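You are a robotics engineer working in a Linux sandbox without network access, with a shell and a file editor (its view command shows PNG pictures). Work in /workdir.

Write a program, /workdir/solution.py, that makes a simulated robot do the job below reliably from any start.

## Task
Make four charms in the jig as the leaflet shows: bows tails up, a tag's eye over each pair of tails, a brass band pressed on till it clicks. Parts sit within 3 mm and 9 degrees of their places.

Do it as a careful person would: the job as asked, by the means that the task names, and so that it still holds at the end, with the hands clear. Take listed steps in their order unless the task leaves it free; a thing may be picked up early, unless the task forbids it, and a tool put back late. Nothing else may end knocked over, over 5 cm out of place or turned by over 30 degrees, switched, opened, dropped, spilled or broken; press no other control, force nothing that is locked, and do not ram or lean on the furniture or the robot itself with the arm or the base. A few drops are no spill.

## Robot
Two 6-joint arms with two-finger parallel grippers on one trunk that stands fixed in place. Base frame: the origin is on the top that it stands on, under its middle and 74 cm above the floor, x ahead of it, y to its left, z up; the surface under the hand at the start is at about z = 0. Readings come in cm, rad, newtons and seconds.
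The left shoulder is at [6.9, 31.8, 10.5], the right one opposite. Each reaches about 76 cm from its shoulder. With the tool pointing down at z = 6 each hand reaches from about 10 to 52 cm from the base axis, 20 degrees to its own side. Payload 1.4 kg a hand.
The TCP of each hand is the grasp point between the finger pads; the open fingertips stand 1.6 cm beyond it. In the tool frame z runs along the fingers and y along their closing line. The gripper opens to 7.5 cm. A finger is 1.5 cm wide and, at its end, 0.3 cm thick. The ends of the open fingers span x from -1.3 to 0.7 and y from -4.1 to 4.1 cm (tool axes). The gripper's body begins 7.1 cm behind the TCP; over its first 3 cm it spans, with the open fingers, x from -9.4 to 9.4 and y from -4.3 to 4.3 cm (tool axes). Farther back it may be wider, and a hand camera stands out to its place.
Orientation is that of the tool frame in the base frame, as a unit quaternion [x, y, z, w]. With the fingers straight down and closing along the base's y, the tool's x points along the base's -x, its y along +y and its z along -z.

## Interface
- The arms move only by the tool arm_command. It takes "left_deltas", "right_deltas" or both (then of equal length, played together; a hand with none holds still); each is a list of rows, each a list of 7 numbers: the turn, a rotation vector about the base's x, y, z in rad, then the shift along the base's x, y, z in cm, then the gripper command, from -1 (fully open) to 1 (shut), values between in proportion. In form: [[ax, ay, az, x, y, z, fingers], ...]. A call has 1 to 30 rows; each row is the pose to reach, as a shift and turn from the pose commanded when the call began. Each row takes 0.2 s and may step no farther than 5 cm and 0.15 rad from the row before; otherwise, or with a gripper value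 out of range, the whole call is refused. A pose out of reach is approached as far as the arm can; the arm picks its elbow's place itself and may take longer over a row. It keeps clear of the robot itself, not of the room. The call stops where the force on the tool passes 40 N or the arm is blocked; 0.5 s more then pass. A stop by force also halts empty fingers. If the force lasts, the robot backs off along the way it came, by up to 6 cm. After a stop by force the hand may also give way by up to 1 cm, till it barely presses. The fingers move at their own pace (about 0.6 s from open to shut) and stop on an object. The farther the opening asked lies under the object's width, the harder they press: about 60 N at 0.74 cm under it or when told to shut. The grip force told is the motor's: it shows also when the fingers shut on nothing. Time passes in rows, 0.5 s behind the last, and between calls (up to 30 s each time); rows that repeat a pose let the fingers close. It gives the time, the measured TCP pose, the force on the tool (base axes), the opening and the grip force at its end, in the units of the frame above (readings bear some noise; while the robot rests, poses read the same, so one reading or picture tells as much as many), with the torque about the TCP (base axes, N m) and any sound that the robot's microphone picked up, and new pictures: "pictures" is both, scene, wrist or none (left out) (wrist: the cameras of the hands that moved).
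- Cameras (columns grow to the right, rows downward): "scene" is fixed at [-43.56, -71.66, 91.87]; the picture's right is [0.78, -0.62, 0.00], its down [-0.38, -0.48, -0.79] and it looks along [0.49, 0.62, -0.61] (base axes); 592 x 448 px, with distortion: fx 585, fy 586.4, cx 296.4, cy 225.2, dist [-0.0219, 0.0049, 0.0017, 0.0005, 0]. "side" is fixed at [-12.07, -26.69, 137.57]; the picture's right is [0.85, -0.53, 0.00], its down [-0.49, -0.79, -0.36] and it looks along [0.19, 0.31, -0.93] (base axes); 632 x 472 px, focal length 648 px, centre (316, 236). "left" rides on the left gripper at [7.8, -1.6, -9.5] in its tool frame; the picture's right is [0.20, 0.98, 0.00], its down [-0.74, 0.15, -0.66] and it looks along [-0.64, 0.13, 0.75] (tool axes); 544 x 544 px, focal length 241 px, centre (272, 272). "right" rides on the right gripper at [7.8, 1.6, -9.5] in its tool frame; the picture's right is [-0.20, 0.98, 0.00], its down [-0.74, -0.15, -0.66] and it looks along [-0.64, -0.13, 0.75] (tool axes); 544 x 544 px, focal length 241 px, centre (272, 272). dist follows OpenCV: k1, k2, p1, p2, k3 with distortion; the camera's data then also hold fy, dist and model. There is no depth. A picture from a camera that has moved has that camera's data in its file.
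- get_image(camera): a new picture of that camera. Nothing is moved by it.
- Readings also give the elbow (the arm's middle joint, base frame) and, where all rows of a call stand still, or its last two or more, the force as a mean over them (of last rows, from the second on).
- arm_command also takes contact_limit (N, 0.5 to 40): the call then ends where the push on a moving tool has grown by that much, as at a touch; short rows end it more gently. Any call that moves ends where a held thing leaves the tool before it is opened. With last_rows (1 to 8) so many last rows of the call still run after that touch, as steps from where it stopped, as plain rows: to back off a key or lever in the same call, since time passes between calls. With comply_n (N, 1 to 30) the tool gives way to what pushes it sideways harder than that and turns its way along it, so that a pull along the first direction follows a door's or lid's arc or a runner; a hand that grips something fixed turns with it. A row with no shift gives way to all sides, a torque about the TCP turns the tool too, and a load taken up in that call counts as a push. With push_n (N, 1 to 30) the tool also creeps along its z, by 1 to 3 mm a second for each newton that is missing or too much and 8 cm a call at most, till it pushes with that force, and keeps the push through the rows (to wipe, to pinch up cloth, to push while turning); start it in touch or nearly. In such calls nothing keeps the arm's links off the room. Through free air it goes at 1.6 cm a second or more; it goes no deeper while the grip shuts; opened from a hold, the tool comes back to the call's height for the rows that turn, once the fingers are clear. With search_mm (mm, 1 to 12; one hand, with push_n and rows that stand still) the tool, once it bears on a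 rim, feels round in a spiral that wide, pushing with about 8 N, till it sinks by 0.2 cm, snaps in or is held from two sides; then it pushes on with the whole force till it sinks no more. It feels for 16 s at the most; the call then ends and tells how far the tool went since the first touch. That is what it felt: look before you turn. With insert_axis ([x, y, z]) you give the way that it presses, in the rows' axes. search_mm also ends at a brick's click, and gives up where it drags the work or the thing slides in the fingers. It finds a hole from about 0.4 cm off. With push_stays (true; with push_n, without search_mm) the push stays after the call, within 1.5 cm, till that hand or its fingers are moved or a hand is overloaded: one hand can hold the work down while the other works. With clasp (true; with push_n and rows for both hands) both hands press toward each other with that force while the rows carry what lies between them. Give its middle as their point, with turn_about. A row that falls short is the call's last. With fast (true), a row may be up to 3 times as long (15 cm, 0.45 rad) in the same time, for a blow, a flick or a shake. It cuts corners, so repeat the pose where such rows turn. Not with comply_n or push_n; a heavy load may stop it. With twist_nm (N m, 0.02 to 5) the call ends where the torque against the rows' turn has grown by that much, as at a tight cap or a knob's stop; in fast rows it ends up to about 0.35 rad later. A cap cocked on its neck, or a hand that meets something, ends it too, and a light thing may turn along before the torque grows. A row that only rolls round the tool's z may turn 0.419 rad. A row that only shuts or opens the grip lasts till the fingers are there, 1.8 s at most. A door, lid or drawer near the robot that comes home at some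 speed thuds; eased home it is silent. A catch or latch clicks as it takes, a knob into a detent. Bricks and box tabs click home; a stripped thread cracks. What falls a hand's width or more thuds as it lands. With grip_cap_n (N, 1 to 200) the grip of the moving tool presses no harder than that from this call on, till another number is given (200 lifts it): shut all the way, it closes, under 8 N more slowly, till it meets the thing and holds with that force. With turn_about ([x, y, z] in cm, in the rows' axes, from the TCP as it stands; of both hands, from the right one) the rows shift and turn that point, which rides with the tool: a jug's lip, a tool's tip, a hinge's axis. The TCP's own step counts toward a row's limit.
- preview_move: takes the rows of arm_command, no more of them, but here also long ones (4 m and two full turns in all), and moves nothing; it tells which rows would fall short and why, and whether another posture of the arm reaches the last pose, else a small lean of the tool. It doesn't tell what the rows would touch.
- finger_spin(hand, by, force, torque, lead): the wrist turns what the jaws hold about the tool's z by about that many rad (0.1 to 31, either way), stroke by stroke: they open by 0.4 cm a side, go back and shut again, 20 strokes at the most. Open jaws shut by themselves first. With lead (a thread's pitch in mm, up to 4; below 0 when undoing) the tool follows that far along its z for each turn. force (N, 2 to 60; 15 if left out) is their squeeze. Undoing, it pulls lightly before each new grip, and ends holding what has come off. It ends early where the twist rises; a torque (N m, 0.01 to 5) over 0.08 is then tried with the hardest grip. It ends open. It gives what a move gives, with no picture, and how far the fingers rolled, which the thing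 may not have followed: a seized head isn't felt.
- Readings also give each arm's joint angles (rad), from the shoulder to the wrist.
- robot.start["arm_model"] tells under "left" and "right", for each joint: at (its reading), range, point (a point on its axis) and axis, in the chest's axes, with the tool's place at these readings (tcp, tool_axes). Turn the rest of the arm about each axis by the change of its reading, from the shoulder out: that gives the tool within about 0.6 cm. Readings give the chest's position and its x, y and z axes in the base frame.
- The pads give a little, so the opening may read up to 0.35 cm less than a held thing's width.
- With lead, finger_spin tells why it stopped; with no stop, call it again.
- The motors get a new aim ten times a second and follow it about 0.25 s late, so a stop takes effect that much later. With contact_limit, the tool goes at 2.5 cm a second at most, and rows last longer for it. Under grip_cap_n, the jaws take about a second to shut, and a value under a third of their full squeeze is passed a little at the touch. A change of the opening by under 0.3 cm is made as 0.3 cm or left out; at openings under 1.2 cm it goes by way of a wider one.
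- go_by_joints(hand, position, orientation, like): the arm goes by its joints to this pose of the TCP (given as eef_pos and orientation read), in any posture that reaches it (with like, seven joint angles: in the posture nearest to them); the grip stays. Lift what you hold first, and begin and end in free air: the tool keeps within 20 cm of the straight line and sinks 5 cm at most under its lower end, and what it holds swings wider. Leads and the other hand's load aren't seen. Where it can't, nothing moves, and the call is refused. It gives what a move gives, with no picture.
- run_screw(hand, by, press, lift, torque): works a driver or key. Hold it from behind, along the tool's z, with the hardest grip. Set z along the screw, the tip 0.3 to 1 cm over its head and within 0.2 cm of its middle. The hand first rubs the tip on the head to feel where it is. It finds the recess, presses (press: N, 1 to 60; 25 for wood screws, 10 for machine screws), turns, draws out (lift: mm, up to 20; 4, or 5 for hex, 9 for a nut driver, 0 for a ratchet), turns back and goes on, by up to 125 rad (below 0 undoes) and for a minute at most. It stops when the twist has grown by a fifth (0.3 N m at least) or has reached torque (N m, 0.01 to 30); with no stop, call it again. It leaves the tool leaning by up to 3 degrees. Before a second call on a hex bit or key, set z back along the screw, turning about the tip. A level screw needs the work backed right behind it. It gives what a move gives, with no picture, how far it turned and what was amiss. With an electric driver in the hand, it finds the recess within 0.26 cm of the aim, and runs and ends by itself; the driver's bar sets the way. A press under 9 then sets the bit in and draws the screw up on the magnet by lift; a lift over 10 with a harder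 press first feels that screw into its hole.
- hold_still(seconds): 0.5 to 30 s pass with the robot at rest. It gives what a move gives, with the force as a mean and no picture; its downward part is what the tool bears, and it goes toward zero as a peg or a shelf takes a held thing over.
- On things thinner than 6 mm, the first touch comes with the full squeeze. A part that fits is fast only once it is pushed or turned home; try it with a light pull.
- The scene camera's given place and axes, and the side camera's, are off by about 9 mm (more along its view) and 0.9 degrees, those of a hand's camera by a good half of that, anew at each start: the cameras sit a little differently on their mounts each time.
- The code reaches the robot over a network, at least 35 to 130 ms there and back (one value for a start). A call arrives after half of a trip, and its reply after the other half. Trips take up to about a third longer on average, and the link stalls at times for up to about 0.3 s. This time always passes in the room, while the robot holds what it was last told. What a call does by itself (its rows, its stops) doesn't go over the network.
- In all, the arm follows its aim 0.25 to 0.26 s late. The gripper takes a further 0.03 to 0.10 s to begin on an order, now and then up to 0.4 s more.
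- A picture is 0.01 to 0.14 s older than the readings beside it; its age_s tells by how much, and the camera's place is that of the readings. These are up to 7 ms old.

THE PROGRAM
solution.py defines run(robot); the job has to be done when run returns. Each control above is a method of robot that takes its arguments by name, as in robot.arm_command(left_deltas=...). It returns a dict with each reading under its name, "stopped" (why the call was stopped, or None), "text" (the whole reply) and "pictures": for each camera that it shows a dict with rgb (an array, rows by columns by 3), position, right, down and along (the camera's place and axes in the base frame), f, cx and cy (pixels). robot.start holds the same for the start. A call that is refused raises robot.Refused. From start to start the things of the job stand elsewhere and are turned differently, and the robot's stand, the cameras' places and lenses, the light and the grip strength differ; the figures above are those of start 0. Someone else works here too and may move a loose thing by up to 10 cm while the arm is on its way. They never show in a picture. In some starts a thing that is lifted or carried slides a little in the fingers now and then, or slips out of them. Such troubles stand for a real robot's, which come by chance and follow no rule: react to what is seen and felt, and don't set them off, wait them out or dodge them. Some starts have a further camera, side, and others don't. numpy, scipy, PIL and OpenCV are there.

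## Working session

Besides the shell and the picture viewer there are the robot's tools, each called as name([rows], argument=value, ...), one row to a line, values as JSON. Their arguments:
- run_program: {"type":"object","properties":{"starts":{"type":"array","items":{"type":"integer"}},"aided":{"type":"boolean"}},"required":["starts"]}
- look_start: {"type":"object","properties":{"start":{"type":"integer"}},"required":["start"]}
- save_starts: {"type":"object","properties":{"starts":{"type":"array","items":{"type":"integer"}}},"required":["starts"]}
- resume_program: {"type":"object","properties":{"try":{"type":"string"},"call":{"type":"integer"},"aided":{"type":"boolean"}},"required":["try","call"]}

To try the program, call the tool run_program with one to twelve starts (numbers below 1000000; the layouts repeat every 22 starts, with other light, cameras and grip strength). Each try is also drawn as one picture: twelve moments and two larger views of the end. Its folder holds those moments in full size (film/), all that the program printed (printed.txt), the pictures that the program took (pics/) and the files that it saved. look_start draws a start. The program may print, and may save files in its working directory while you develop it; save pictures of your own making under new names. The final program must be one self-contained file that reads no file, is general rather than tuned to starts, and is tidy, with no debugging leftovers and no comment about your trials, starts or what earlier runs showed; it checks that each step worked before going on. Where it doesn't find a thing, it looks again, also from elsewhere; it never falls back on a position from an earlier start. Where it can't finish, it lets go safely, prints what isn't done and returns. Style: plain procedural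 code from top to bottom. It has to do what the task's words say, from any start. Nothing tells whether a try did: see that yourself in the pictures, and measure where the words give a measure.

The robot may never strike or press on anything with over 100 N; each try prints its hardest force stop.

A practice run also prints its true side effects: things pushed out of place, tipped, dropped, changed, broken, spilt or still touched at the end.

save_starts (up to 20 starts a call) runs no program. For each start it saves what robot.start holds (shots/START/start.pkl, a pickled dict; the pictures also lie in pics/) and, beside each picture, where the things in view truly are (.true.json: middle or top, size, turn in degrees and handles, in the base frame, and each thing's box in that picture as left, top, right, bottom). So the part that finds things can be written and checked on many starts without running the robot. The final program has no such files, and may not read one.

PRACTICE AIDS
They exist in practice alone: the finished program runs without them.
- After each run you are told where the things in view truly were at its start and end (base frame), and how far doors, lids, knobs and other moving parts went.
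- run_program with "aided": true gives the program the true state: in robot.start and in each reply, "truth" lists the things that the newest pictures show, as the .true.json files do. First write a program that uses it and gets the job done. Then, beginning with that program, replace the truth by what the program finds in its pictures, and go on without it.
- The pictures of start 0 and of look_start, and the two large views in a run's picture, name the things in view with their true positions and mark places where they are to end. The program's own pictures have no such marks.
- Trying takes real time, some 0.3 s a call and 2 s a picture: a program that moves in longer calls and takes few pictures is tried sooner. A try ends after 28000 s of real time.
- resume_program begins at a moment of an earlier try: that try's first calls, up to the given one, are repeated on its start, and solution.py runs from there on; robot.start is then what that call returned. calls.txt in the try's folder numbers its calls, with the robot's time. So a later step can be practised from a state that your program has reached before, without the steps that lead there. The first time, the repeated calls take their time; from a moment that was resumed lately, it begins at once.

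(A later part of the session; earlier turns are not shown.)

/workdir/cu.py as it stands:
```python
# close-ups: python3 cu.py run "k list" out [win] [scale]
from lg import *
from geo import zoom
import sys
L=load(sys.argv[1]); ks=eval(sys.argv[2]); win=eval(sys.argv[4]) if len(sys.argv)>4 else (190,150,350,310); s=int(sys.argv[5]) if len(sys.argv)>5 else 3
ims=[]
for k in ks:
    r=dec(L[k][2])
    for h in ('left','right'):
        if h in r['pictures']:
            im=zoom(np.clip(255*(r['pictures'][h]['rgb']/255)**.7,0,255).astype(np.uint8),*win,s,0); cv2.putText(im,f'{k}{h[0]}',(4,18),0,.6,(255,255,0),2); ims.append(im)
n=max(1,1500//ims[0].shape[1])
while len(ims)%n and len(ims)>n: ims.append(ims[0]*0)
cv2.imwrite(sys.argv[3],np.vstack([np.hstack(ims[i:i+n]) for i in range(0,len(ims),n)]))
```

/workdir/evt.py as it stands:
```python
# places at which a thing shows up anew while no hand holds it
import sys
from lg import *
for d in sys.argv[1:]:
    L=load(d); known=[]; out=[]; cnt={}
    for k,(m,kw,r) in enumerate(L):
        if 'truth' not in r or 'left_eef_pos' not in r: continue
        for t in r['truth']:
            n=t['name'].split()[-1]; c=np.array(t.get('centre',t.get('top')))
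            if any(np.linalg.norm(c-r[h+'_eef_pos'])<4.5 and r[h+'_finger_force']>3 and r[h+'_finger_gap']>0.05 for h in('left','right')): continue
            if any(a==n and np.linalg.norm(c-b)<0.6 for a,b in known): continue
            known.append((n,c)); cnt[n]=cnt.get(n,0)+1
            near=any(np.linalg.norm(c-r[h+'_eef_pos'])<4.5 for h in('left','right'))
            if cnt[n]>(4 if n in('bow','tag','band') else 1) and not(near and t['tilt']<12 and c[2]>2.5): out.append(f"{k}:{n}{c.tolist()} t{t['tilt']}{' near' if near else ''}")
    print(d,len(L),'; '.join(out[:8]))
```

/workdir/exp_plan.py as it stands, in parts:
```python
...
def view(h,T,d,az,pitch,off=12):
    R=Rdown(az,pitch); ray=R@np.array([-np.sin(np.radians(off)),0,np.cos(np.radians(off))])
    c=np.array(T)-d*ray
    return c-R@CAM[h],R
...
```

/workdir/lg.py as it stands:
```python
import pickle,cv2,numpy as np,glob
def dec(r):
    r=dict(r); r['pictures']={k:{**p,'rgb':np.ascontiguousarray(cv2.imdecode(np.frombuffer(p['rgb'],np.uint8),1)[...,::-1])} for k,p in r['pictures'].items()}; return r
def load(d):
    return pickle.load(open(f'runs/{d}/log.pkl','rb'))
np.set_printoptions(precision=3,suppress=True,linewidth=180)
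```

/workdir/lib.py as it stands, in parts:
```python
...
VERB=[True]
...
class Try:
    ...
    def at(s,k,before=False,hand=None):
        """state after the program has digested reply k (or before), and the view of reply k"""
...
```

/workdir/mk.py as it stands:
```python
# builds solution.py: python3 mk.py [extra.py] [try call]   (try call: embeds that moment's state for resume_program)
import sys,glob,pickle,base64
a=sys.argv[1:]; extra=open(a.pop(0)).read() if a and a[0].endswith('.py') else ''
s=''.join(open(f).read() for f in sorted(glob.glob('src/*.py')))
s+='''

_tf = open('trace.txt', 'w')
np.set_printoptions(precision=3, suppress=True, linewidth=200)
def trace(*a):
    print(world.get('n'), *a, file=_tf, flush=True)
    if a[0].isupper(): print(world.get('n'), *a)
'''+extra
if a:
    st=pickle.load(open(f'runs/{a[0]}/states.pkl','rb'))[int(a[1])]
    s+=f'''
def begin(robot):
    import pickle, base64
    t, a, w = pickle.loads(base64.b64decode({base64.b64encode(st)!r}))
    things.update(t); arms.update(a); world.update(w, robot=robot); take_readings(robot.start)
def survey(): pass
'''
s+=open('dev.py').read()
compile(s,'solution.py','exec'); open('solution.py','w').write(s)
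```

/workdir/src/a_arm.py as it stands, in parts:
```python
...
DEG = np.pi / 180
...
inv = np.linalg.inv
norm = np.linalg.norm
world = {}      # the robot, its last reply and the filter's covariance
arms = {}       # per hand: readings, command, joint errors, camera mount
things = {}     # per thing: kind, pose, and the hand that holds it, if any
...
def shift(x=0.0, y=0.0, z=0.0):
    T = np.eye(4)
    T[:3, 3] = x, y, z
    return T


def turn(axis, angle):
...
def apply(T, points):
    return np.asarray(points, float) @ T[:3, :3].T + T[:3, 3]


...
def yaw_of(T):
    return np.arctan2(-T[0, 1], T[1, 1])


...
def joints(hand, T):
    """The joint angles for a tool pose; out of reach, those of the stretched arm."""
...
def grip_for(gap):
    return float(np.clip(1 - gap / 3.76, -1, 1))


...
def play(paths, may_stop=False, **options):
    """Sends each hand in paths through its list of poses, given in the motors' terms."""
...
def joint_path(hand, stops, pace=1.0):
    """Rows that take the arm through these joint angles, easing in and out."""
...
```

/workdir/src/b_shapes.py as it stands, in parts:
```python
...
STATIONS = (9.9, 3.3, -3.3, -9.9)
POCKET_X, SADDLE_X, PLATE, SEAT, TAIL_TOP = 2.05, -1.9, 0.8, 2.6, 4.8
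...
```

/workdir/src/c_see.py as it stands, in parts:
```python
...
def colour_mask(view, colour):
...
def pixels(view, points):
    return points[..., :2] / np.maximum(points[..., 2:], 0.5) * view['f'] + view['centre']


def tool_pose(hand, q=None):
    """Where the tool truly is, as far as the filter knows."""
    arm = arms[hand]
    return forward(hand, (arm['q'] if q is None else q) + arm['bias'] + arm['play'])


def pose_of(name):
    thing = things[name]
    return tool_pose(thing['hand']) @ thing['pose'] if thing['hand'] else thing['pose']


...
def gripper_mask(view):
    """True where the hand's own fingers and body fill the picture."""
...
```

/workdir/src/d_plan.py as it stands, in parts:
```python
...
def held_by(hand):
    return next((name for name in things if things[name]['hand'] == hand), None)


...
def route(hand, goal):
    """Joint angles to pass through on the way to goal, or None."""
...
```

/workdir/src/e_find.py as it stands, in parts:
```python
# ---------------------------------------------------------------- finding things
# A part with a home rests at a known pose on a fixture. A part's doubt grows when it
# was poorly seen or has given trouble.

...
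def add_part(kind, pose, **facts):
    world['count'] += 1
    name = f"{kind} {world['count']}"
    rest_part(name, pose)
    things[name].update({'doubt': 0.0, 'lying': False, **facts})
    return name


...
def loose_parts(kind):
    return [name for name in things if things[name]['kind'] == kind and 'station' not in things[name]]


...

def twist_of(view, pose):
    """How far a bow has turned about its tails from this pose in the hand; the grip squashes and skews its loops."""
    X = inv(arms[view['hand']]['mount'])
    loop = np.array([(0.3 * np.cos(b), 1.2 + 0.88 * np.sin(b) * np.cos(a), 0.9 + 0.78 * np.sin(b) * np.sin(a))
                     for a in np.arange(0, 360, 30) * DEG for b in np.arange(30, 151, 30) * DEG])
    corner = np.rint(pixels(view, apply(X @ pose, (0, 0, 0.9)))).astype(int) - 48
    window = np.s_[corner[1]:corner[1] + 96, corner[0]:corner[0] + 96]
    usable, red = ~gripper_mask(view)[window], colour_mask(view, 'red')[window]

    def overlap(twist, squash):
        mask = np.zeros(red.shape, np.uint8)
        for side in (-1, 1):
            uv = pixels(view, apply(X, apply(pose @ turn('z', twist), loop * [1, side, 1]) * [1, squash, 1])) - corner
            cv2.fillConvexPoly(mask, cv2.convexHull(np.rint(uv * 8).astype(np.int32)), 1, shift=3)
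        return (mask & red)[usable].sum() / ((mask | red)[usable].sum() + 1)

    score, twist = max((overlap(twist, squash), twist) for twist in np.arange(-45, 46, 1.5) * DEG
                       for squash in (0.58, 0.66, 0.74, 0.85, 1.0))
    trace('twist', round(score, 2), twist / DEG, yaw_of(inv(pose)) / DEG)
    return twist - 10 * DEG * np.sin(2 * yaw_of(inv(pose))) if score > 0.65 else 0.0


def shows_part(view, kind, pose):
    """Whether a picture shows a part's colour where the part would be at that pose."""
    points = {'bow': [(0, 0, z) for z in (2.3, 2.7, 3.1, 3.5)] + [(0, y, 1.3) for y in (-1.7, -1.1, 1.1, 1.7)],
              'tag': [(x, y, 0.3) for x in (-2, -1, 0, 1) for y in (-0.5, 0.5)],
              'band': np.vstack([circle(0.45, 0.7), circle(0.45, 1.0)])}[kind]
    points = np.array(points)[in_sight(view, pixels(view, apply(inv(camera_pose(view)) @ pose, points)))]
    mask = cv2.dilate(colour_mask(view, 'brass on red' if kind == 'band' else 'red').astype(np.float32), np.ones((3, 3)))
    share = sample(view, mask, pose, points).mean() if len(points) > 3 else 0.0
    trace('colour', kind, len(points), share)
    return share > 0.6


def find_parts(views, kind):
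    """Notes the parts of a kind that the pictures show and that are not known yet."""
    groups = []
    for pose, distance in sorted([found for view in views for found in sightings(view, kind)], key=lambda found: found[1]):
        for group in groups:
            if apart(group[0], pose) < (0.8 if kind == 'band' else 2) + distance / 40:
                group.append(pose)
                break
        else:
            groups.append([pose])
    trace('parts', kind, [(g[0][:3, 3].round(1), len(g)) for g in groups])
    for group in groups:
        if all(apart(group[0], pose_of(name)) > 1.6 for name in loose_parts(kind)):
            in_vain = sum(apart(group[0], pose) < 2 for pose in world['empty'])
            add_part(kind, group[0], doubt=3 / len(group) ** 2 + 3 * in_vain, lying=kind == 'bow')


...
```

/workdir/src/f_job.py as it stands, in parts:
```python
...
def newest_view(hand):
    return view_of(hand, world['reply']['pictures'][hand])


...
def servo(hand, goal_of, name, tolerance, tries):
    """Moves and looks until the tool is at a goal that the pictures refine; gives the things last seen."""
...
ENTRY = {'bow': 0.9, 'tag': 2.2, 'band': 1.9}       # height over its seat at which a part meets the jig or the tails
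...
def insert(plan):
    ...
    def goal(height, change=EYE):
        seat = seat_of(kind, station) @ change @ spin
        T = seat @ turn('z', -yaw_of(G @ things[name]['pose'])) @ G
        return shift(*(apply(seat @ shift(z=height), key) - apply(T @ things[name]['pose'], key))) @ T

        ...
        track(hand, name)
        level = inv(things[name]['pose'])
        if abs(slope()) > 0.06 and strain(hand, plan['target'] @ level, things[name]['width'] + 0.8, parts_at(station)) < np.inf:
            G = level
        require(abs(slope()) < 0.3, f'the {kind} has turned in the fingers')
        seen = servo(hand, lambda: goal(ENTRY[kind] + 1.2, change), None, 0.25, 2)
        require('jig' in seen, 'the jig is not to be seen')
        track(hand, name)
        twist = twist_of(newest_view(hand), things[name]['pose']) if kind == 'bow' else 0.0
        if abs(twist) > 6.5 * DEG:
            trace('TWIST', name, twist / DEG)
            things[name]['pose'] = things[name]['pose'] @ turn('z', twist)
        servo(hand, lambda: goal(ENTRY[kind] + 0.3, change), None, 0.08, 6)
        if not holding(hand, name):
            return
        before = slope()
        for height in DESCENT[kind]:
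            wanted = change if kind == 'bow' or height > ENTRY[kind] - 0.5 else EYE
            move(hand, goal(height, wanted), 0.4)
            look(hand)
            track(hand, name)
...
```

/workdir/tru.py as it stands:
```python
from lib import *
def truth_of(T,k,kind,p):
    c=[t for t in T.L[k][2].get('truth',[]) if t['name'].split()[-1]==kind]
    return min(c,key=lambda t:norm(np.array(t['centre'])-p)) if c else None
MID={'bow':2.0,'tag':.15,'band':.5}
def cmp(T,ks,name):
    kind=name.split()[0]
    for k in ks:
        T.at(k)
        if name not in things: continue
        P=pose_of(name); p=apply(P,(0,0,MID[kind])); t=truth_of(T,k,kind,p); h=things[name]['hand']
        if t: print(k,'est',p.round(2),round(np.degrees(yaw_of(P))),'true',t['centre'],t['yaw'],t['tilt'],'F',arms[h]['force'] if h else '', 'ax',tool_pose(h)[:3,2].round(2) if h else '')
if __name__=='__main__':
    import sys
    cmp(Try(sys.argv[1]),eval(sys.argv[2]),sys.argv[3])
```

```bash
cd /workdir && python3 evt.py $(cd runs; ls -d 019_start*) | cut -c1-300; python3 tru.py 019_start89 "[115,118,119,120,123,124,129,130,131,133,134,135,136,140,143,150,153,162,172,174,180,183,187,188,189,209,212,213,214,217,219,222,224,226,229,230,231]" "bow 2" | cut -c1-170;  python3 cu.py 019_start89 "[118,119,121,123,133,136,153,180,217,222,226,229]" v/a.png "(190,150,350,310)" 3
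```

```text
019_start101 283 23:band[32.9, 20.1, 0.5] t0 near
019_start64 275 
019_start70 272 
019_start78 309 24:band[32.8, -16.2, 0.5] t0 near
019_start89 391 188:bow[33.0, 5.1, 2.0] t0 near
019_start90 301 23:band[29.4, 30.5, 0.5] t0 near
019_start91 270 
019_start93 289 53:band[37.2, 14.6, 0.5] t0; 54:band[39.8, 18.4, 0.5] t0
019_start94 284 
019_start95 269 
019_start97 284 
019_start99 273 21:band[32.8, -16.9, 0.5] t0 near
115 est [15.12 37.83  2.84] 15 true [15.4, 37.8, 2.8] -74.0 0 F  ax 
118 est [15.11 37.84  2.84] 15 true [15.4, 37.8, 2.8] -74.0 0 F  ax 
119 est [15.11 37.85  2.84] 15 true [15.4, 37.7, 2.8] -82.0 0 F [0.  0.2 0. ] ax [ 0.  0. -1.]
120 est [14.96 37.8   4.94] 15 true [15.3, 37.7, 4.9] -82.0 0 F [ 0.3 -0.5 -1.8] ax [-0.01  0.   -1.  ]
123 est [26.35  4.98  5.01] -1 true [26.9, 5.0, 4.4] -102.0 2 F [-0.5 -0.5  1.1] ax [ 0.  0. -1.]
124 est [26.41  4.94  4.12] -1 true [26.9, 5.0, 3.5] -101.0 2 F [ 0.4 -0.2  1.9] ax [ 0.01 -0.   -1.  ]
129 est [26.43  4.96  4.09] -1 true [26.9, 5.0, 3.5] -101.0 2 F [-0.5  1.1  0.2] ax [ 0.   -0.01 -1.  ]
130 est [26.42  4.94  4.06] -1 true [26.9, 5.0, 3.4] -100.0 2 F [ 1.2 -3.1  5.4] ax [ 0.   -0.01 -1.  ]
131 est [26.38  5.13  4.09] -1 true [26.9, 5.1, 3.4] -100.0 2 F [-4.2  4.  -0.9] ax [-0.  0. -1.]
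133 est [26.36  5.06  4.07] -1 true [26.9, 5.1, 3.5] -98.0 1 F [ 2.  -0.6  0.7] ax [ 0.01 -0.01 -1.  ]
134 est [26.35  5.1   3.52] -1 true [26.9, 5.2, 2.9] -98.0 1 F [0.5 0.  0.3] ax [ 0.01 -0.01 -1.  ]
135 est [26.36  5.12  3.43] -1 true [26.9, 5.2, 2.8] -98.0 1 F [-1.   0.6  5.4] ax [ 0.01 -0.01 -1.  ]
136 est [26.35  5.12  3.43] -1 true [26.9, 5.2, 2.8] -98.0 1 F [0.8 0.6 5.2] ax [ 0.01 -0.01 -1.  ]
140 est [26.44  5.04  4.06] -1 true [27.0, 5.1, 3.4] -98.0 1 F [ 0.3 -0.7  1.5] ax [ 0. -0. -1.]
143 est [26.4   5.08  3.43] -1 true [26.9, 5.1, 2.8] -98.0 1 F [ 2.2 -1.8  6.7] ax [ 0. -0. -1.]
150 est [26.38  5.1   4.11] 5 true [26.9, 5.2, 3.5] -93.0 1 F [-1.1 -0.2  0.6] ax [ 0. -0. -1.]
153 est [26.39  5.06  3.42] 5 true [26.9, 5.1, 2.8] -95.0 1 F [ 1.5 -1.   6.3] ax [ 0. -0. -1.]
162 est [26.4   4.99  4.16] -6 true [26.9, 5.0, 3.6] -105.0 1 F [ 2.7 -3.3 11.8] ax [ 0.   -0.01 -1.  ]
172 est [26.35  5.13  3.45] -1 true [26.9, 5.2, 2.9] -99.0 0 F [ 1.3 -1.7  1. ] ax [ 0.01 -0.01 -1.  ]
174 est [26.34  5.13  3.41] -1 true [26.9, 5.2, 2.8] -99.0 0 F [0.7 0.4 5.1] ax [ 0.01 -0.01 -1.  ]
180 est [26.4   5.06  3.4 ] -1 true [26.9, 5.1, 2.8] -99.0 1 F [ 2.1 -1.5  7.4] ax [ 0. -0. -1.]
183 est [26.36  5.17  8.96] -1 true [26.9, 5.2, 8.3] -98.0 1 F [ 0.   0.4 -1.8] ax [ 0.  0. -1.]
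187 est [32.46  5.04  2.55] -35 true [33.0, 5.1, 2.0] -133.0 0 F [ 2.9 -3.2  7.4] ax [ 0.01 -0.   -1.  ]
188 est [32.5  5.   2. ] -35 true [33.0, 5.1, 2.0] -133.0 0 F  ax 
189 est [32.5  5.   2. ] -35 true [33.0, 5.1, 2.0] -133.0 0 F  ax 
209 est [32.51  5.04  2.  ] -35 true [33.0, 5.1, 2.0] -133.0 0 F  ax 
212 est [32.51  5.03  2.  ] -35 true [33.0, 5.1, 2.0] -133.0 0 F  ax 
213 est [32.47  4.99  2.  ] -35 true [33.0, 5.1, 2.0] -133.0 0 F [-1.4 -0.7 -0.6] ax [-0. -0. -1.]
214 est [32.42  4.85  3.9 ] -35 true [32.9, 5.0, 3.9] -134.0 1 F [-0.2 -0.4 -2.7] ax [-0.   -0.01 -1.  ]
217 est [26.48  5.08  5.  ] 168 true [26.8, 5.1, 5.1] 78.0 0 F [4.3 5.5 2. ] ax [ 0.  0. -1.]
219 est [26.43  5.08  4.03] 179 true [26.7, 5.1, 4.1] 90.0 0 F [ 0.1 -0.1  0.6] ax [ 0. -0. -1.]
222 est [26.43  5.08  3.59] 180 true [26.7, 5.1, 3.7] 90.0 0 F [1.6 0.6 7. ] ax [ 0.  0. -1.]
224 est [26.36  5.07  4.78] 173 true [26.6, 5.1, 4.9] 89.0 0 F [-2.3 -2.2 -2.4] ax [-0. -0. -1.]
226 est [26.37  5.05  3.92] 179 true [26.7, 5.0, 4.0] 96.0 0 F [ 0.6 -0.1  0.3] ax [ 0.  0. -1.]
229 est [26.53  5.12  2.78] 179 true [26.8, 5.1, 2.9] 97.0 1 F [1.4 0.  1.2] ax [ 0.01  0.   -1.  ]
230 est [26.48  5.05  2.78] -1 true [26.9, 5.1, 2.8] 91.0 0 F  ax 
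231 est [26.48  5.05  2.78] -1 true [26.9, 5.1, 2.8] 91.0 0 F  ax 
```

View /workdir/v/a.png

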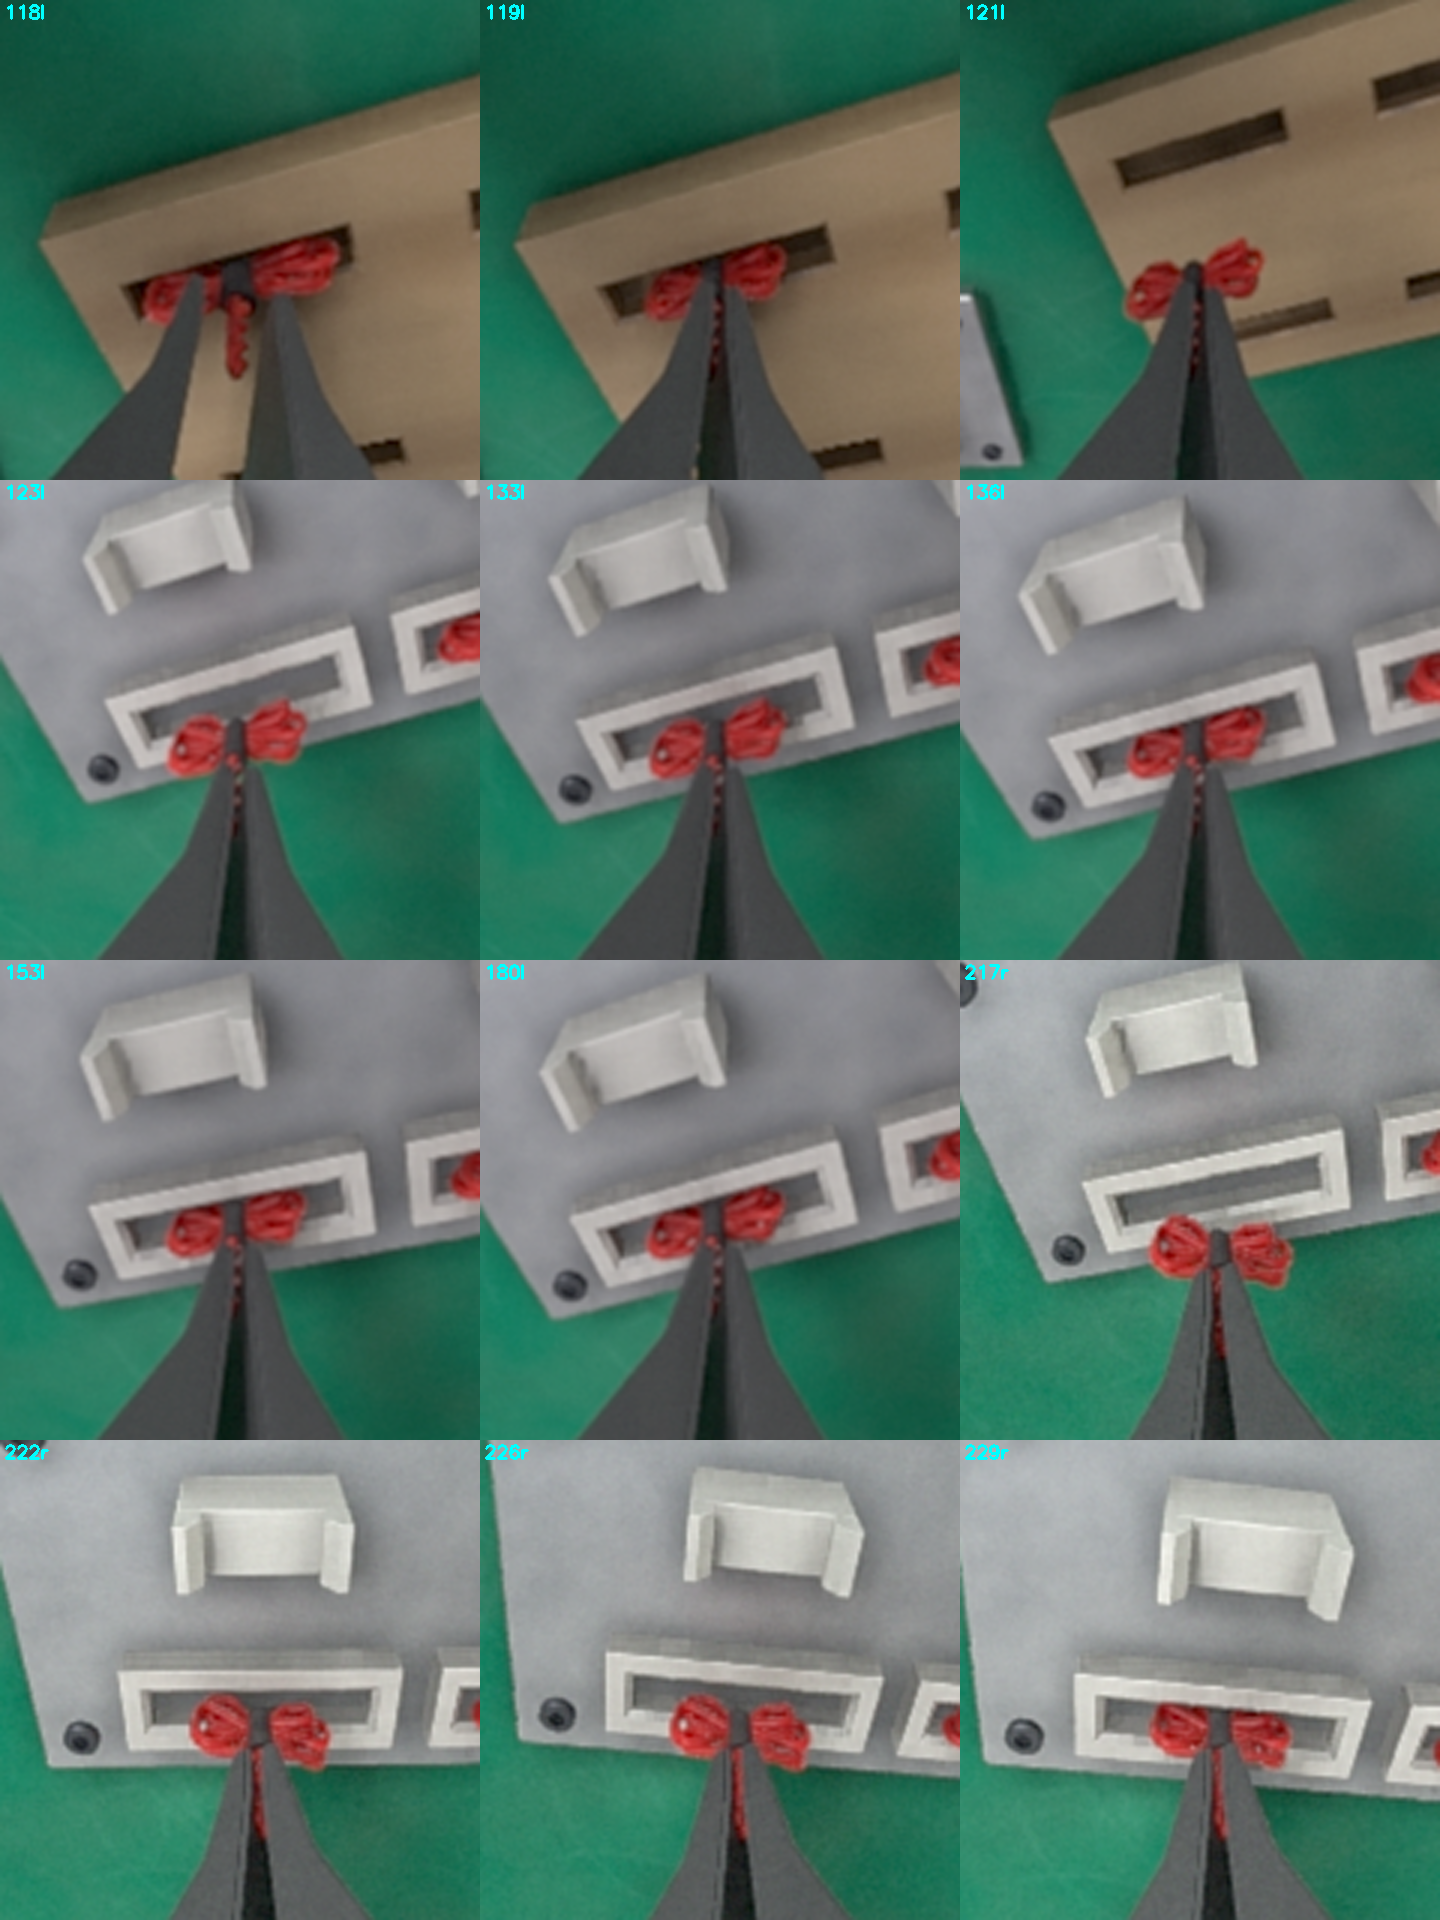

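```bash
cd /workdir && cat > g21.py <<'E'
# jumps of held parts in the hand, by truth
import sys
from tru import *
VERB[0]=False
for d in sys.argv[1:]:
    try: T=Try(d)
    except Exception as e: continue
    prev={}
    for k in range(1,min(len(T.L),len(T.S))):
        r=T.L[k][2]
        if 'truth' not in r or 'time' not in r: continue
        t,a,w=pickle.loads(T.S[k]); things.clear(); things.update(t); arms.clear(); arms.update(a)
        for name in things:
            h=things[name]['hand']
            if not h: prev.pop(name,None); continue
            kind=name.split()[0]
            P=pose_of(name); p=apply(P,(0,0,MID[kind])); tr=truth_of(T,k,kind,p)
            if not tr or norm(np.array(tr['centre'])-p)>2.5: continue
            e=np.array(tr['centre'])-p
            F=norm(arms[h]['force'])
            if name in prev and abs(e[2]-prev[name][0][2])>0.33 and (p[2]>4.4 or prev[name][1]>4.4): print(d,k,name,'z',p[2].round(1),'err',prev[name][0].round(2),'->',e.round(2),'tilt',tr['tilt'],'gap',arms[h]['gap'])
            prev[name]=(e,p[2])
E
python3 g21.py $(cd runs; ls -d 019_start* 018_start* 017_start*) | cut -c1-150 | head -60
```

```text
018_start74 245 band 14 z 9.2 err [ 1.09  0.35 -0.04] -> [ 0.59  0.06 -0.39] tilt 1 gap 1.07
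019_start89 122 bow 2 z 9.0 err [ 0.29 -0.05 -0.05] -> [ 0.46  0.02 -0.64] tilt 2 gap 0.22
019_start93 236 band 14 z 9.0 err [ 0.2   0.43 -0.01] -> [0.37 0.36 0.33] tilt 0 gap 1.06
```

```bash
cd /workdir && python3 tru.py 019_start90 "[88,89,90,91,92,93,94,95,96,97,98,99,102,105,111,117,119,120,121,122,123,124,125,126]" "bow 1" | cut -c1-150; grep -h "twist" runs/019_start90/trace.txt | head -20; echo; python3 tru.py 019_start94 "range(90,108)" "bow 3" | cut -c1-150; grep -h "twist" runs/019_start94/trace.txt | head; awk '$1>=71 && $1<=74' runs/019_start94/trace.txt | cut -c1-200 | head -20
```

```text
88 est [30.47 56.46  2.81] 11 true [29.5, 57.0, 2.8] -78.0 0 F  ax 
89 est [30.47 56.47  2.81] 11 true [29.5, 57.0, 2.8] -78.0 0 F  ax 
90 est [30.48 56.47  2.81] 11 true [29.5, 57.0, 2.8] -78.0 0 F  ax 
91 est [30.46 56.56  2.81] 11 true [29.4, 57.1, 2.8] -78.0 1 F [1.4 1.1 1.3] ax [-0.  0. -1.]
92 est [30.29 56.46  4.85] 11 true [29.3, 57.0, 4.8] -73.0 0 F [-0.9  0.  -1.2] ax [-0.01 -0.01 -1.  ]
93 est [30.43 56.53  9.05] 11 true [29.4, 57.1, 9.0] -73.0 1 F [-1.5 -2.5 -1.9] ax [-0.  0. -1.]
94 est [22.49 28.09  9.14] -1 true [22.1, 28.3, 9.1] -85.0 0 F [2.1 1.4 1. ] ax [-0.  0. -1.]
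95 est [22.12 28.08  4.82] -1 true [21.8, 28.3, 4.7] -85.0 1 F [ 1.2 -0.9  1.3] ax [ 0.  0. -1.]
96 est [22.16 28.06  3.99] -1 true [21.8, 28.3, 3.9] -85.0 0 F [-1.5  0.2 -1.6] ax [-0.  0. -1.]
97 est [22.25 28.06  3.89] -1 true [21.9, 28.2, 3.8] -85.0 0 F [-0.3 -0.7 -0.1] ax [-0.  0. -1.]
98 est [22.42 28.03  3.77] -1 true [22.1, 28.2, 3.7] -85.0 1 F [ 3.4 -0.1  6.3] ax [ 0.  0. -1.]
99 est [22.42 28.05  3.77] -1 true [22.1, 28.2, 3.7] -85.0 1 F [ 2.4 -0.6  9.5] ax [ 0.01  0.   -1.  ]
102 est [22.11 28.13  4.05] -2 true [21.8, 28.3, 4.0] -85.0 1 F [ 2.9 -0.5  0.8] ax [ 0.  0. -1.]
105 est [22.34 28.12  3.76] -2 true [22.0, 28.3, 3.7] -85.0 1 F [1.3 0.1 9.9] ax [ 0.01  0.   -1.  ]
111 est [22.42 28.06  3.76] -2 true [22.1, 28.3, 3.7] -84.0 1 F [ 0.6  0.  10.6] ax [ 0.  0. -1.]
117 est [22.27 28.08  3.76] 4 true [21.9, 28.3, 3.7] -79.0 1 F [2.  1.2 9.5] ax [-0.  0. -1.]
119 est [22.34 28.11  4.9 ] 1 true [22.0, 28.3, 4.8] -89.0 1 F [ 1.6  0.1 -0.1] ax [ 0. -0. -1.]
120 est [22.24 28.01  4.14] -7 true [21.9, 28.2, 4.1] -96.0 1 F [-0.3 -0.3  1.1] ax [-0. -0. -1.]
121 est [22.35 28.02  4.06] -7 true [22.0, 28.2, 4.0] -96.0 1 F [ 0.5 -0.8  0.6] ax [ 0. -0. -1.]
122 est [22.23 28.05  3.39] -7 true [21.9, 28.2, 3.3] -95.0 1 F [-2.4 -1.4  0. ] ax [-0. -0. -1.]
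123 est [22.25 28.12  3.09] -6 true [21.9, 28.3, 3.0] -94.0 0 F [ 0.6 -2.   3. ] ax [-0.01 -0.   -1.  ]
124 est [22.2  28.19  2.87] -6 true [21.9, 28.4, 2.8] -94.0 1 F [ 1.2 -0.3  1.7] ax [-0.  0. -1.]
125 est [22.37 28.16  2.79] -1 true [21.9, 28.4, 2.8] -91.0 0 F  ax 
126 est [22.37 28.16  2.79] -1 true [21.9, 28.4, 2.8] -91.0 0 F  ax 
34 twist 0.82 0.0 0.030582116905268835
95 twist 0.83 4.5 -0.019064831326298607
101 twist 0.88 4.5 -0.019064831326298607
107 twist 0.88 4.5 -0.019064831326298607
113 twist 0.88 4.5 -0.019064831326298607
119 twist 0.87 7.499999999999999 -0.019064831326298607
136 twist 0.87 0.0 0.178271392601788
155 twist 0.83 0.0 -0.008104225397829453

90 est [25.54 15.18  2.82] 13 true [25.5, 15.8, 2.8] -77.0 1 F [ 0.1 -0.7 -0.7] ax [ 0.33  0.08 -0.94]
91 est [25.48 15.28  4.95] 13 true [25.5, 15.8, 4.9] -77.0 1 F [ 0.4 -0.3 -1.8] ax [ 0.32  0.08 -0.94]
92 est [24.45 14.86  8.75] 12 true [24.5, 15.4, 8.7] -77.0 1 F [-0.2  0.  -1.5] ax [ 0.33  0.08 -0.94]
93 est [ 26.48 -11.75   8.87] 0 true [26.7, -11.4, 8.9] -90.0 1 F [-2.8  8.8 -3.5] ax [ 0.36 -0.   -0.93]
94 est [ 26.57 -12.28   4.77] -1 true [26.8, -11.9, 4.8] -91.0 1 F [ 0.1 -2.2  1.1] ax [ 0.34 -0.   -0.94]
95 est [ 26.67 -12.04   3.53] 0 true [26.9, -11.6, 3.5] -90.0 1 F [ 2.1 -4.6  0.5] ax [ 0.34  0.01 -0.94]
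96 est [ 26.74 -12.12   3.95] 0 true [27.0, -11.7, 3.9] -90.0 0 F [ 2.8 -8.4  1.3] ax [ 0.34 -0.   -0.94]
97 est [ 26.76 -12.16   3.52] 0 true [27.0, -11.7, 3.5] -90.0 0 F [-3.4  8.3 -2.5] ax [ 0.35 -0.01 -0.94]
98 est [ 26.76 -12.15   3.5 ] 0 true [27.0, -11.7, 3.5] -90.0 0 F [-0.4 -3.7  2.8] ax [ 0.35 -0.01 -0.94]
99 est [ 26.7  -12.15   3.37] 0 true [26.9, -11.7, 3.3] -90.0 0 F [-2.   2.3  1.5] ax [ 0.35 -0.01 -0.94]
100 est [ 26.64 -12.21   3.94] -1 true [26.9, -11.8, 3.8] -90.0 1 F [-0.7  2.2 -0.2] ax [ 0.34  0.   -0.94]
101 est [ 26.75 -12.2    4.59] 0 true [27.0, -11.8, 4.6] -90.0 1 F [ 0.6 -2.5 -0.2] ax [ 0.35 -0.   -0.94]
102 est [ 26.67 -12.04   3.98] 0 true [26.9, -11.6, 4.0] -90.0 1 F [ 2.9 -7.8  0.8] ax [ 0.35 -0.   -0.94]
103 est [ 26.64 -12.09   3.87] 0 true [26.9, -11.7, 3.9] -90.0 0 F [ 0.8  0.  -0.1] ax [ 0.34 -0.   -0.94]
104 est [ 26.64 -12.16   3.31] 0 true [26.9, -11.8, 3.3] -90.0 0 F [-1.6  4.3  0.1] ax [ 0.35 -0.   -0.94]
105 est [ 26.65 -12.14   2.99] 0 true [26.9, -11.7, 3.0] -90.0 0 F [-3.1  7.1 -1.4] ax [ 0.34 -0.   -0.94]
106 est [ 26.64 -12.14   2.83] 0 true [26.9, -11.7, 2.8] -90.0 0 F [ 0.5 -1.1  1.1] ax [ 0.34 -0.   -0.94]
107 est [ 26.82 -12.12   2.77] -1 true [26.9, -11.7, 2.8] -90.0 0 F  ax 
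20 twist 0.84 0.0 0.09266645638616701
94 twist 0.81 1.5 0.061461579225394705
101 twist 0.81 4.5 0.061461579225394705
121 twist 0.87 0.0 -179.95987810088613
141 twist 0.86 -10.5 149.90207142490766
72 align jig 326 0.85 0.7 [ 0.     0.     0.003 -0.042  0.051  0.004] [0.002 0.002 0.001 0.011 0.011 0.022]
72 align holder 103 1.0 0.4 [-0.     0.001  0.    -0.017  0.001  0.013] [0.002 0.002 0.002 0.012 0.011 0.021]
72 align band 13 36 0.36 3.0 [-0.    -0.001  0.    -0.032  0.022 -0.006] [0.004 0.004 0.02  0.018 0.01  0.022]
72 result band 13 True [-0.    -0.     0.     0.011  0.025 -0.001]
72 plan bow 4 1 right 0.8223277322587561 [ 0.174  0.    -0.985] [ 26.838 -12.256   0.771]
72 travel right [26.264  7.955 10.5  ] 1
73 align jig 118 0.75 18.0 [-0.009  0.    -0.01   0.148 -0.228 -0.38 ] [0.003 0.003 0.002 0.027 0.025 0.031]
73 align holder 147 0.67 105.3 [ 0.019  0.003  0.006 -0.222  0.21   0.64 ] [0.002 0.002 0.001 0.009 0.022 0.022]
73 TROUBLE bow 1 the holder is not where it was
73 travel right [ 17.472 -13.617  16.   ] 1
74 travel right [20.339 -9.521 20.   ] 1
```

```bash
cd /workdir && cat > g22.py <<'E'
# held bow: twist and slide from the picture against truth
import sys
from tru import *
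VERB[0]=False
def fit_bow(view,pose):
    X = inv(arms[view['hand']]['mount'])
    loop = np.array([(0.3 * np.cos(b), 1.2 + 0.88 * np.sin(b) * np.cos(a), 0.9 + 0.78 * np.sin(b) * np.sin(a))
                     for a in np.arange(0, 360, 30) * DEG for b in np.arange(30, 151, 30) * DEG])
    corner = np.rint(pixels(view, apply(X @ pose, (0, 0, 0.9)))).astype(int) - 48
    window = np.s_[corner[1]:corner[1] + 96, corner[0]:corner[0] + 96]
    usable, red = ~gripper_mask(view)[window], colour_mask(view, 'red')[window]
    def overlap(twist, slide, squash):
        mask = np.zeros(red.shape, np.uint8)
        for side in (-1, 1):
            uv = pixels(view, apply(X, apply(pose @ turn('z', twist)@shift(z=-slide), loop * [1, side, 1]) * [1, squash, 1])) - corner
            cv2.fillConvexPoly(mask, cv2.convexHull(np.rint(uv * 8).astype(np.int32)), 1, shift=3)
        return (mask & red)[usable].sum() / ((mask | red)[usable].sum() + 1)
    best=max((overlap(t,s,q),t,s,q) for t in np.arange(-30,31,6)*DEG for s in np.arange(-.3,1.21,.3) for q in (.66,.85))
    for it in range(2):
        _,t0,s0,q0=best
        best=max((overlap(t,s,q),t,s,q) for t in t0+np.arange(-4,4.1,1)*DEG for s in s0+np.arange(-.15,.16,.075) for q in (0.58, 0.66, 0.74, 0.85, 1.0))
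    return best
if __name__=='__main__':
  out=[]
  for d in sys.argv[1:]:
    try: T=Try(d)
    except Exception as e: continue
    seen={}
    for k in range(1,min(len(T.L),len(T.S))):
        r=T.L[k][2]
        if 'truth' not in r or 'time' not in r: continue
        t,a,w=pickle.loads(T.S[k])
        for name in t:
            h=t[name]['hand']
            if not h: seen.pop(name,None)
            if not h or not name.startswith('bow') or h not in r['pictures'] or name in seen: continue
            v=T.at(k,True,h)
            if not things[name]['hand']: continue
            P=pose_of(name); p=apply(P,(0,0,2)); J=inv(pose_of('jig'))@P
            if abs(J[0,3]-POCKET_X)>.6 or min(abs(J[1,3]-s) for s in STATIONS)>.6 or p[2]>5.5: continue
            tr=truth_of(T,k,'bow',p)
            if not tr: continue
            seen[name]=1
            s,tw,sl,q=fit_bow(v,things[name]['pose'])
            dy=(tr['yaw']-90-(yaw_of(J))/DEG+90)%180-90
            G=inv(things[name]['pose']); lean=np.degrees(np.arcsin(things[name]['pose'][0,2]))
            row=(d,k,round(yaw_of(G)/DEG),round(lean),round(s,2),round(tw/DEG,1),round(dy,1),round(sl,2),round(J[2,3]+2-tr['centre'][2],2),q)
            out.append(row)
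  pickle.dump(out,open('v/g22.pkl','wb'))
  for r in sorted(out,key=lambda r:(r[2]%180,r[3])): print(*r)
E
time python3 g22.py $(cd runs; ls -d 019_start* 018_start*) > v/g22.txt; wc -l v/g22.txt; cut -c1-100 v/g22.txt | sed 's/_start//' | head -100
```

```text
94 v/g22.txt
01870 180 0 -20 0.67 2.0 -0.2 0.0 0.05 0.66
01994 94 0 -20 0.81 1.0 -0.9 0.0 -0.02 0.66
01870 107 0 -10 0.86 1.0 -0.0 -0.08 -0.0 0.66
01970 84 0 -10 0.84 3.0 0.1 0.0 -0.07 0.66
01995 107 0 -10 0.85 0.0 -0.1 0.07 -0.02 0.66
01999 134 0 -10 0.83 1.0 0.0 -0.15 -0.14 0.66
01847 20 -180 0 0.86 0.0 0.2 0.07 0.01 0.66
01847 86 180 0 0.89 -1.0 -0.8 0.0 0.03 0.66
01847 105 180 0 0.85 -1.0 -0.3 -0.08 0.1 0.66
01858 79 0 0 0.87 1.0 0.2 0.07 0.09 0.66
01858 96 180 0 0.86 1.0 -0.1 0.0 -0.02 0.66
01858 112 180 0 0.9 2.0 0.3 0.07 0.07 0.66
01860 35 0 0 0.88 1.0 -0.2 0.0 0.09 0.66
01862 39 0 0 0.89 1.0 0.0 0.07 -0.05 0.66
01862 105 0 0 0.88 -1.0 -0.1 0.07 0.06 0.66
01862 123 0 0 0.87 2.0 -0.3 0.0 0.02 0.66
01864 22 0 0 0.86 2.0 0.1 0.07 0.03 0.66
01864 111 0 0 0.89 0.0 -0.3 -0.08 -0.03 0.66
01864 128 0 0 0.89 1.0 0.2 0.0 0.02 0.66
01866 21 0 0 0.85 1.0 0.1 0.0 -0.05 0.66
01866 81 0 0 0.87 1.0 0.0 0.0 0.02 0.66
01866 99 0 0 0.9 2.0 0.1 0.0 0.14 0.66
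01870 19 0 0 0.86 -12.0 -11.8 0.0 0.03 0.66
01870 216 0 0 0.88 0.0 -0.9 0.0 0.16 0.66
01874 21 0 0 0.88 2.0 0.1 0.07 -0.01 0.66
01874 82 0 0 0.89 2.0 -0.1 0.07 0.03 0.66
01874 98 0 0 0.88 1.0 0.1 0.0 0.11 0.66
01874 116 0 0 0.89 2.0 -0.3 0.0 0.02 0.66
01876 94 0 0 0.87 1.0 -0.1 0.0 0.11 0.66
01876 114 0 0 0.88 1.0 0.3 0.0 0.11 0.66
01881 21 0 0 0.88 1.0 0.1 -0.08 0.01 0.66
01881 94 0 0 0.9 -1.0 -0.2 0.0 0.03 0.66
01881 113 0 0 0.89 1.0 -0.2 -0.15 -0.0 0.66
01883 35 0 0 0.9 0.0 -0.1 0.0 -0.04 0.66
01883 98 180 0 0.9 1.0 0.2 0.0 -0.03 0.66
01883 116 0 0 0.88 0.0 0.1 0.0 -0.01 0.66
01883 133 180 0 0.9 0.0 0.4 0.07 0.09 0.66
019101 34 0 0 0.87 2.0 -0.1 0.07 0.07 0.66
019101 93 0 0 0.86 0.0 -0.1 0.0 -0.0 0.66
019101 111 0 0 0.88 1.0 0.9 -0.08 0.14 0.66
019101 130 0 0 0.87 2.0 1.0 0.0 0.05 0.66
01964 21 0 0 0.86 1.0 -0.0 0.0 0.0 0.66
01964 80 0 0 0.86 1.0 0.0 0.0 0.02 0.66
01964 98 0 0 0.89 2.0 0.0 0.0 0.04 0.66
01970 19 0 0 0.9 0.0 -0.1 -0.08 0.0 0.66
01978 36 0 0 0.87 1.0 0.2 0.0 -0.05 0.66
01978 101 0 0 0.84 0.0 -0.1 -0.08 -0.04 0.74
01978 121 180 0 0.85 -8.0 -9.9 -0.08 -0.03 0.66
01989 21 0 0 0.9 0.0 -0.1 0.07 0.0 0.66
01989 87 0 0 0.89 1.0 -0.0 0.07 0.08 0.66
01989 105 0 0 0.88 0.0 0.2 0.0 0.04 0.66
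01990 34 0 0 0.82 0.0 -0.2 0.0 0.07 0.66
01990 95 0 0 0.83 7.0 4.8 0.07 0.08 0.66
01990 136 0 0 0.91 2.0 -0.1 0.07 0.05 0.66
01990 155 0 0 0.89 0.0 -0.1 0.15 0.01 0.66
01991 20 -180 0 0.85 1.0 0.1 0.07 0.06 0.66
01991 87 180 0 0.87 0.0 0.1 -0.08 0.04 0.66
01991 104 -180 0 0.87 0.0 0.3 -0.08 0.05 0.66
01991 123 0 0 0.88 1.0 0.1 -0.15 -0.02 0.66
01993 22 0 0 0.87 -1.0 -0.1 -0.15 -0.08 0.66
01993 88 0 0 0.86 2.0 -0.2 -0.08 0.01 0.66
01993 104 0 0 0.9 2.0 0.0 0.07 0.11 0.66
01993 122 0 0 0.91 2.0 -0.2 0.0 0.08 0.66
01994 20 0 0 0.84 0.0 0.0 0.07 -0.06 0.66
01995 19 0 0 0.86 2.0 -0.4 0.15 -0.03 0.66
01995 87 0 0 0.86 1.0 -0.3 0.0 0.0 0.66
01997 21 0 0 0.86 2.0 0.1 0.0 0.06 0.66
01997 81 0 0 0.84 0.0 -0.0 0.0 0.04 0.66
01997 98 0 0 0.84 1.0 0.3 0.0 0.07 0.66
01997 118 0 0 0.87 1.0 0.1 -0.15 0.07 0.66
01999 32 0 0 0.89 1.0 0.2 0.0 0.02 0.66
01999 91 0 0 0.88 1.0 -0.1 0.0 -0.03 0.66
01999 112 0 0 0.89 -1.0 -0.2 -0.08 0.07 0.66
01994 121 -180 10 0.88 -1.0 0.1 -0.08 0.0 0.66
01858 21 15 0 0.85 2.0 2.8 0.07 0.04 0.66
01860 122 15 0 0.88 2.0 3.1 -0.08 -0.03 0.66
01970 105 30 -20 0.8 9.0 7.2 0.0 0.03 0.66
01860 103 30 0 0.88 9.0 5.8 0.07 0.05 0.66
01876 78 30 0 0.71 6.0 5.8 -0.3 0.01 0.66
01870 198 45 -20 0.7 11.0 5.0 0.0 0.08 0.66
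01881 134 45 20 0.84 15.0 8.0 0.0 0.08 0.58
01970 124 60 -30 0.66 6.0 6.0 -0.3 -0.2 0.66
01876 21 60 0 0.77 6.0 4.7 0.0 -0.15 0.58
01847 121 120 0 0.81 -3.0 -5.9 -0.15 0.1 0.66
01866 117 -46 0 0.86 -8.0 -7.9 -0.22 -0.01 0.66
01995 125 -45 -20 0.81 -10.0 -8.3 0.0 0.05 0.66
01862 142 -45 0 0.87 -8.0 -7.0 0.0 0.06 0.66
01864 145 -30 0 0.85 -9.0 -8.0 -0.08 0.07 0.66
01964 117 -30 0 0.86 -10.0 -8.0 -0.15 -0.05 0.66
01989 123 -30 0 0.82 -14.0 -11.9 0.75 0.63 0.66
01994 141 150 0 0.86 -10.0 -7.7 0.0 -0.03 0.66
01860 140 165 -40 0.62 0.0 -3.7 0.07 0.04 0.66
01978 139 -15 0 0.87 -1.0 -1.8 -0.08 0.03 0.66
01989 217 179 0 0.83 -13.0 -12.0 0.22 -0.08 0.66
real	0m17.758s
user	0m16.204s
sys	0m1.067s
```

```bash
cd /workdir && python3 - <<'E'
import re
p='src/e_find.py'; s=open(p).read()
a=s.index('def twist_of'); b=s.index('def shows_part')
s=s[:a]+'''def held_bow(view, pose):
    """A bow's pose in the hand, where it may have turned or slid from this one; the grip squashes and skews its loops."""
    X = inv(arms[view['hand']]['mount'])
    loop = np.array([(0.3 * np.cos(b), 1.2 + 0.88 * np.sin(b) * np.cos(a), 0.9 + 0.78 * np.sin(b) * np.sin(a))
                     for a in np.arange(0, 360, 30) * DEG for b in np.arange(30, 151, 30) * DEG])
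    corner = np.rint(pixels(view, apply(X @ pose, (0, 0, 0.9)))).astype(int) - 48
    window = np.s_[corner[1]:corner[1] + 96, corner[0]:corner[0] + 96]
    usable, red = ~gripper_mask(view)[window], colour_mask(view, 'red')[window]

    def overlap(twist, slide, squash):
        mask, T = np.zeros(red.shape, np.uint8), pose @ turn('z', twist) @ shift(z=-slide)
        for side in (-1, 1):
            uv = pixels(view, apply(X, apply(T, loop * [1, side, 1]) * [1, squash, 1])) - corner
            cv2.fillConvexPoly(mask, cv2.convexHull(np.rint(uv * 8).astype(np.int32)), 1, shift=3)
        return (mask & red)[usable].sum() / ((mask | red)[usable].sum() + 1)

    score, twist, slide = max((overlap(twist, slide, squash), twist, slide) for twist in np.arange(-45, 46, 1.5) * DEG
                              for slide in np.arange(-0.9, 1.3, 0.15) for squash in (0.58, 0.66, 0.85))
    skew = np.sin(2 * yaw_of(inv(pose)))
    twist -= 10 * DEG * skew
    trace('twist', round(score, 2), twist / DEG, round(slide, 2), yaw_of(inv(pose)) / DEG)
    turned, slid = abs(twist) > (3.5 + 3 * abs(skew)) * DEG, abs(slide) > 0.4
    if score > 0.65 and (turned or slid): trace('SLID', twist / DEG, slide)
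    return pose @ turn('z', twist * turned) @ shift(z=-0.85 * slide * slid) if score > 0.65 else pose


'''+s[b:]
s=s.replace("""            add_part(kind, group[0], doubt=3 / len(group) ** 2 + 3 * in_vain, lying=kind == 'bow')""",
"""            doubt = 3 / len(group) ** 2 + 3 * in_vain - 5 * (kind != 'band')
            add_part(kind, group[0], doubt=doubt, lying=kind == 'bow')""")
s=s.replace("""# A part with a home rests at a known pose on a fixture. A part's doubt grows when it
# was poorly seen or has given trouble.""","""# A part with a home rests at a known pose on a fixture. Parts with less doubt are taken first:
# it is low for a bow or tag that has strayed, and grows when a part was poorly seen or has given trouble.""")
open(p,'w').write(s)
p='src/f_job.py'; s=open(p).read()
old=s[s.index("        twist = twist_of("):s.index("        servo(hand, lambda: goal(ENTRY[kind] + 0.3")]
s=s.replace(old,"""        if kind == 'bow':
            things[name]['pose'] = held_bow(newest_view(hand), things[name]['pose'])
""")
open(p,'w').write(s)
E
cat > x_drop.py <<'E'

_travel = travel
_dropped = set()
def travel(hand, goal, **options):
    name = held_by(hand)
    if name and things[name]['kind'] not in _dropped and (things[name]['kind'] != 'band' or 'tag' in _dropped):
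        _dropped.add(things[name]['kind'])
        rng = np.random.default_rng(int(abs(world['robot'].start['right_eef_pos'][0] * 1000 + world['robot'].start['left_eef_pos'][1] * 100)) + len(_dropped))
        path = joint_path(hand, route(hand, joints(hand, goal)), 0.8)
        n = max(1, int(rng.uniform(0.15, 0.8) * len(path)))
        play({hand: path[:n]})
        grip = arms[hand]['grip']
        arms[hand]['grip'] = grip_for(arms[hand]['gap'] + 0.8); play({hand: [arms[hand]['aim']] * 3})
        arms[hand]['grip'] = grip; play({hand: [arms[hand]['aim']] * 3}, pictures='both')
        trace('DROP', name, tool_pose(hand)[:3, 3])
        world['only'] = set(things)
        raise RuntimeError('the arm was stopped')
    return _travel(hand, goal, **options)
_choose = choose
def choose(kind, station):
    if kind == 'band' and 'band' in _dropped:
        for n in loose_parts('band'):
            if n in world['only']: things[n]['doubt'] = max(things[n]['doubt'], 9)
    return _choose(kind, station)
ORDER = ORDER[:3]
E
python3 mk.py x_drop.py
```

```text
(no output)
```

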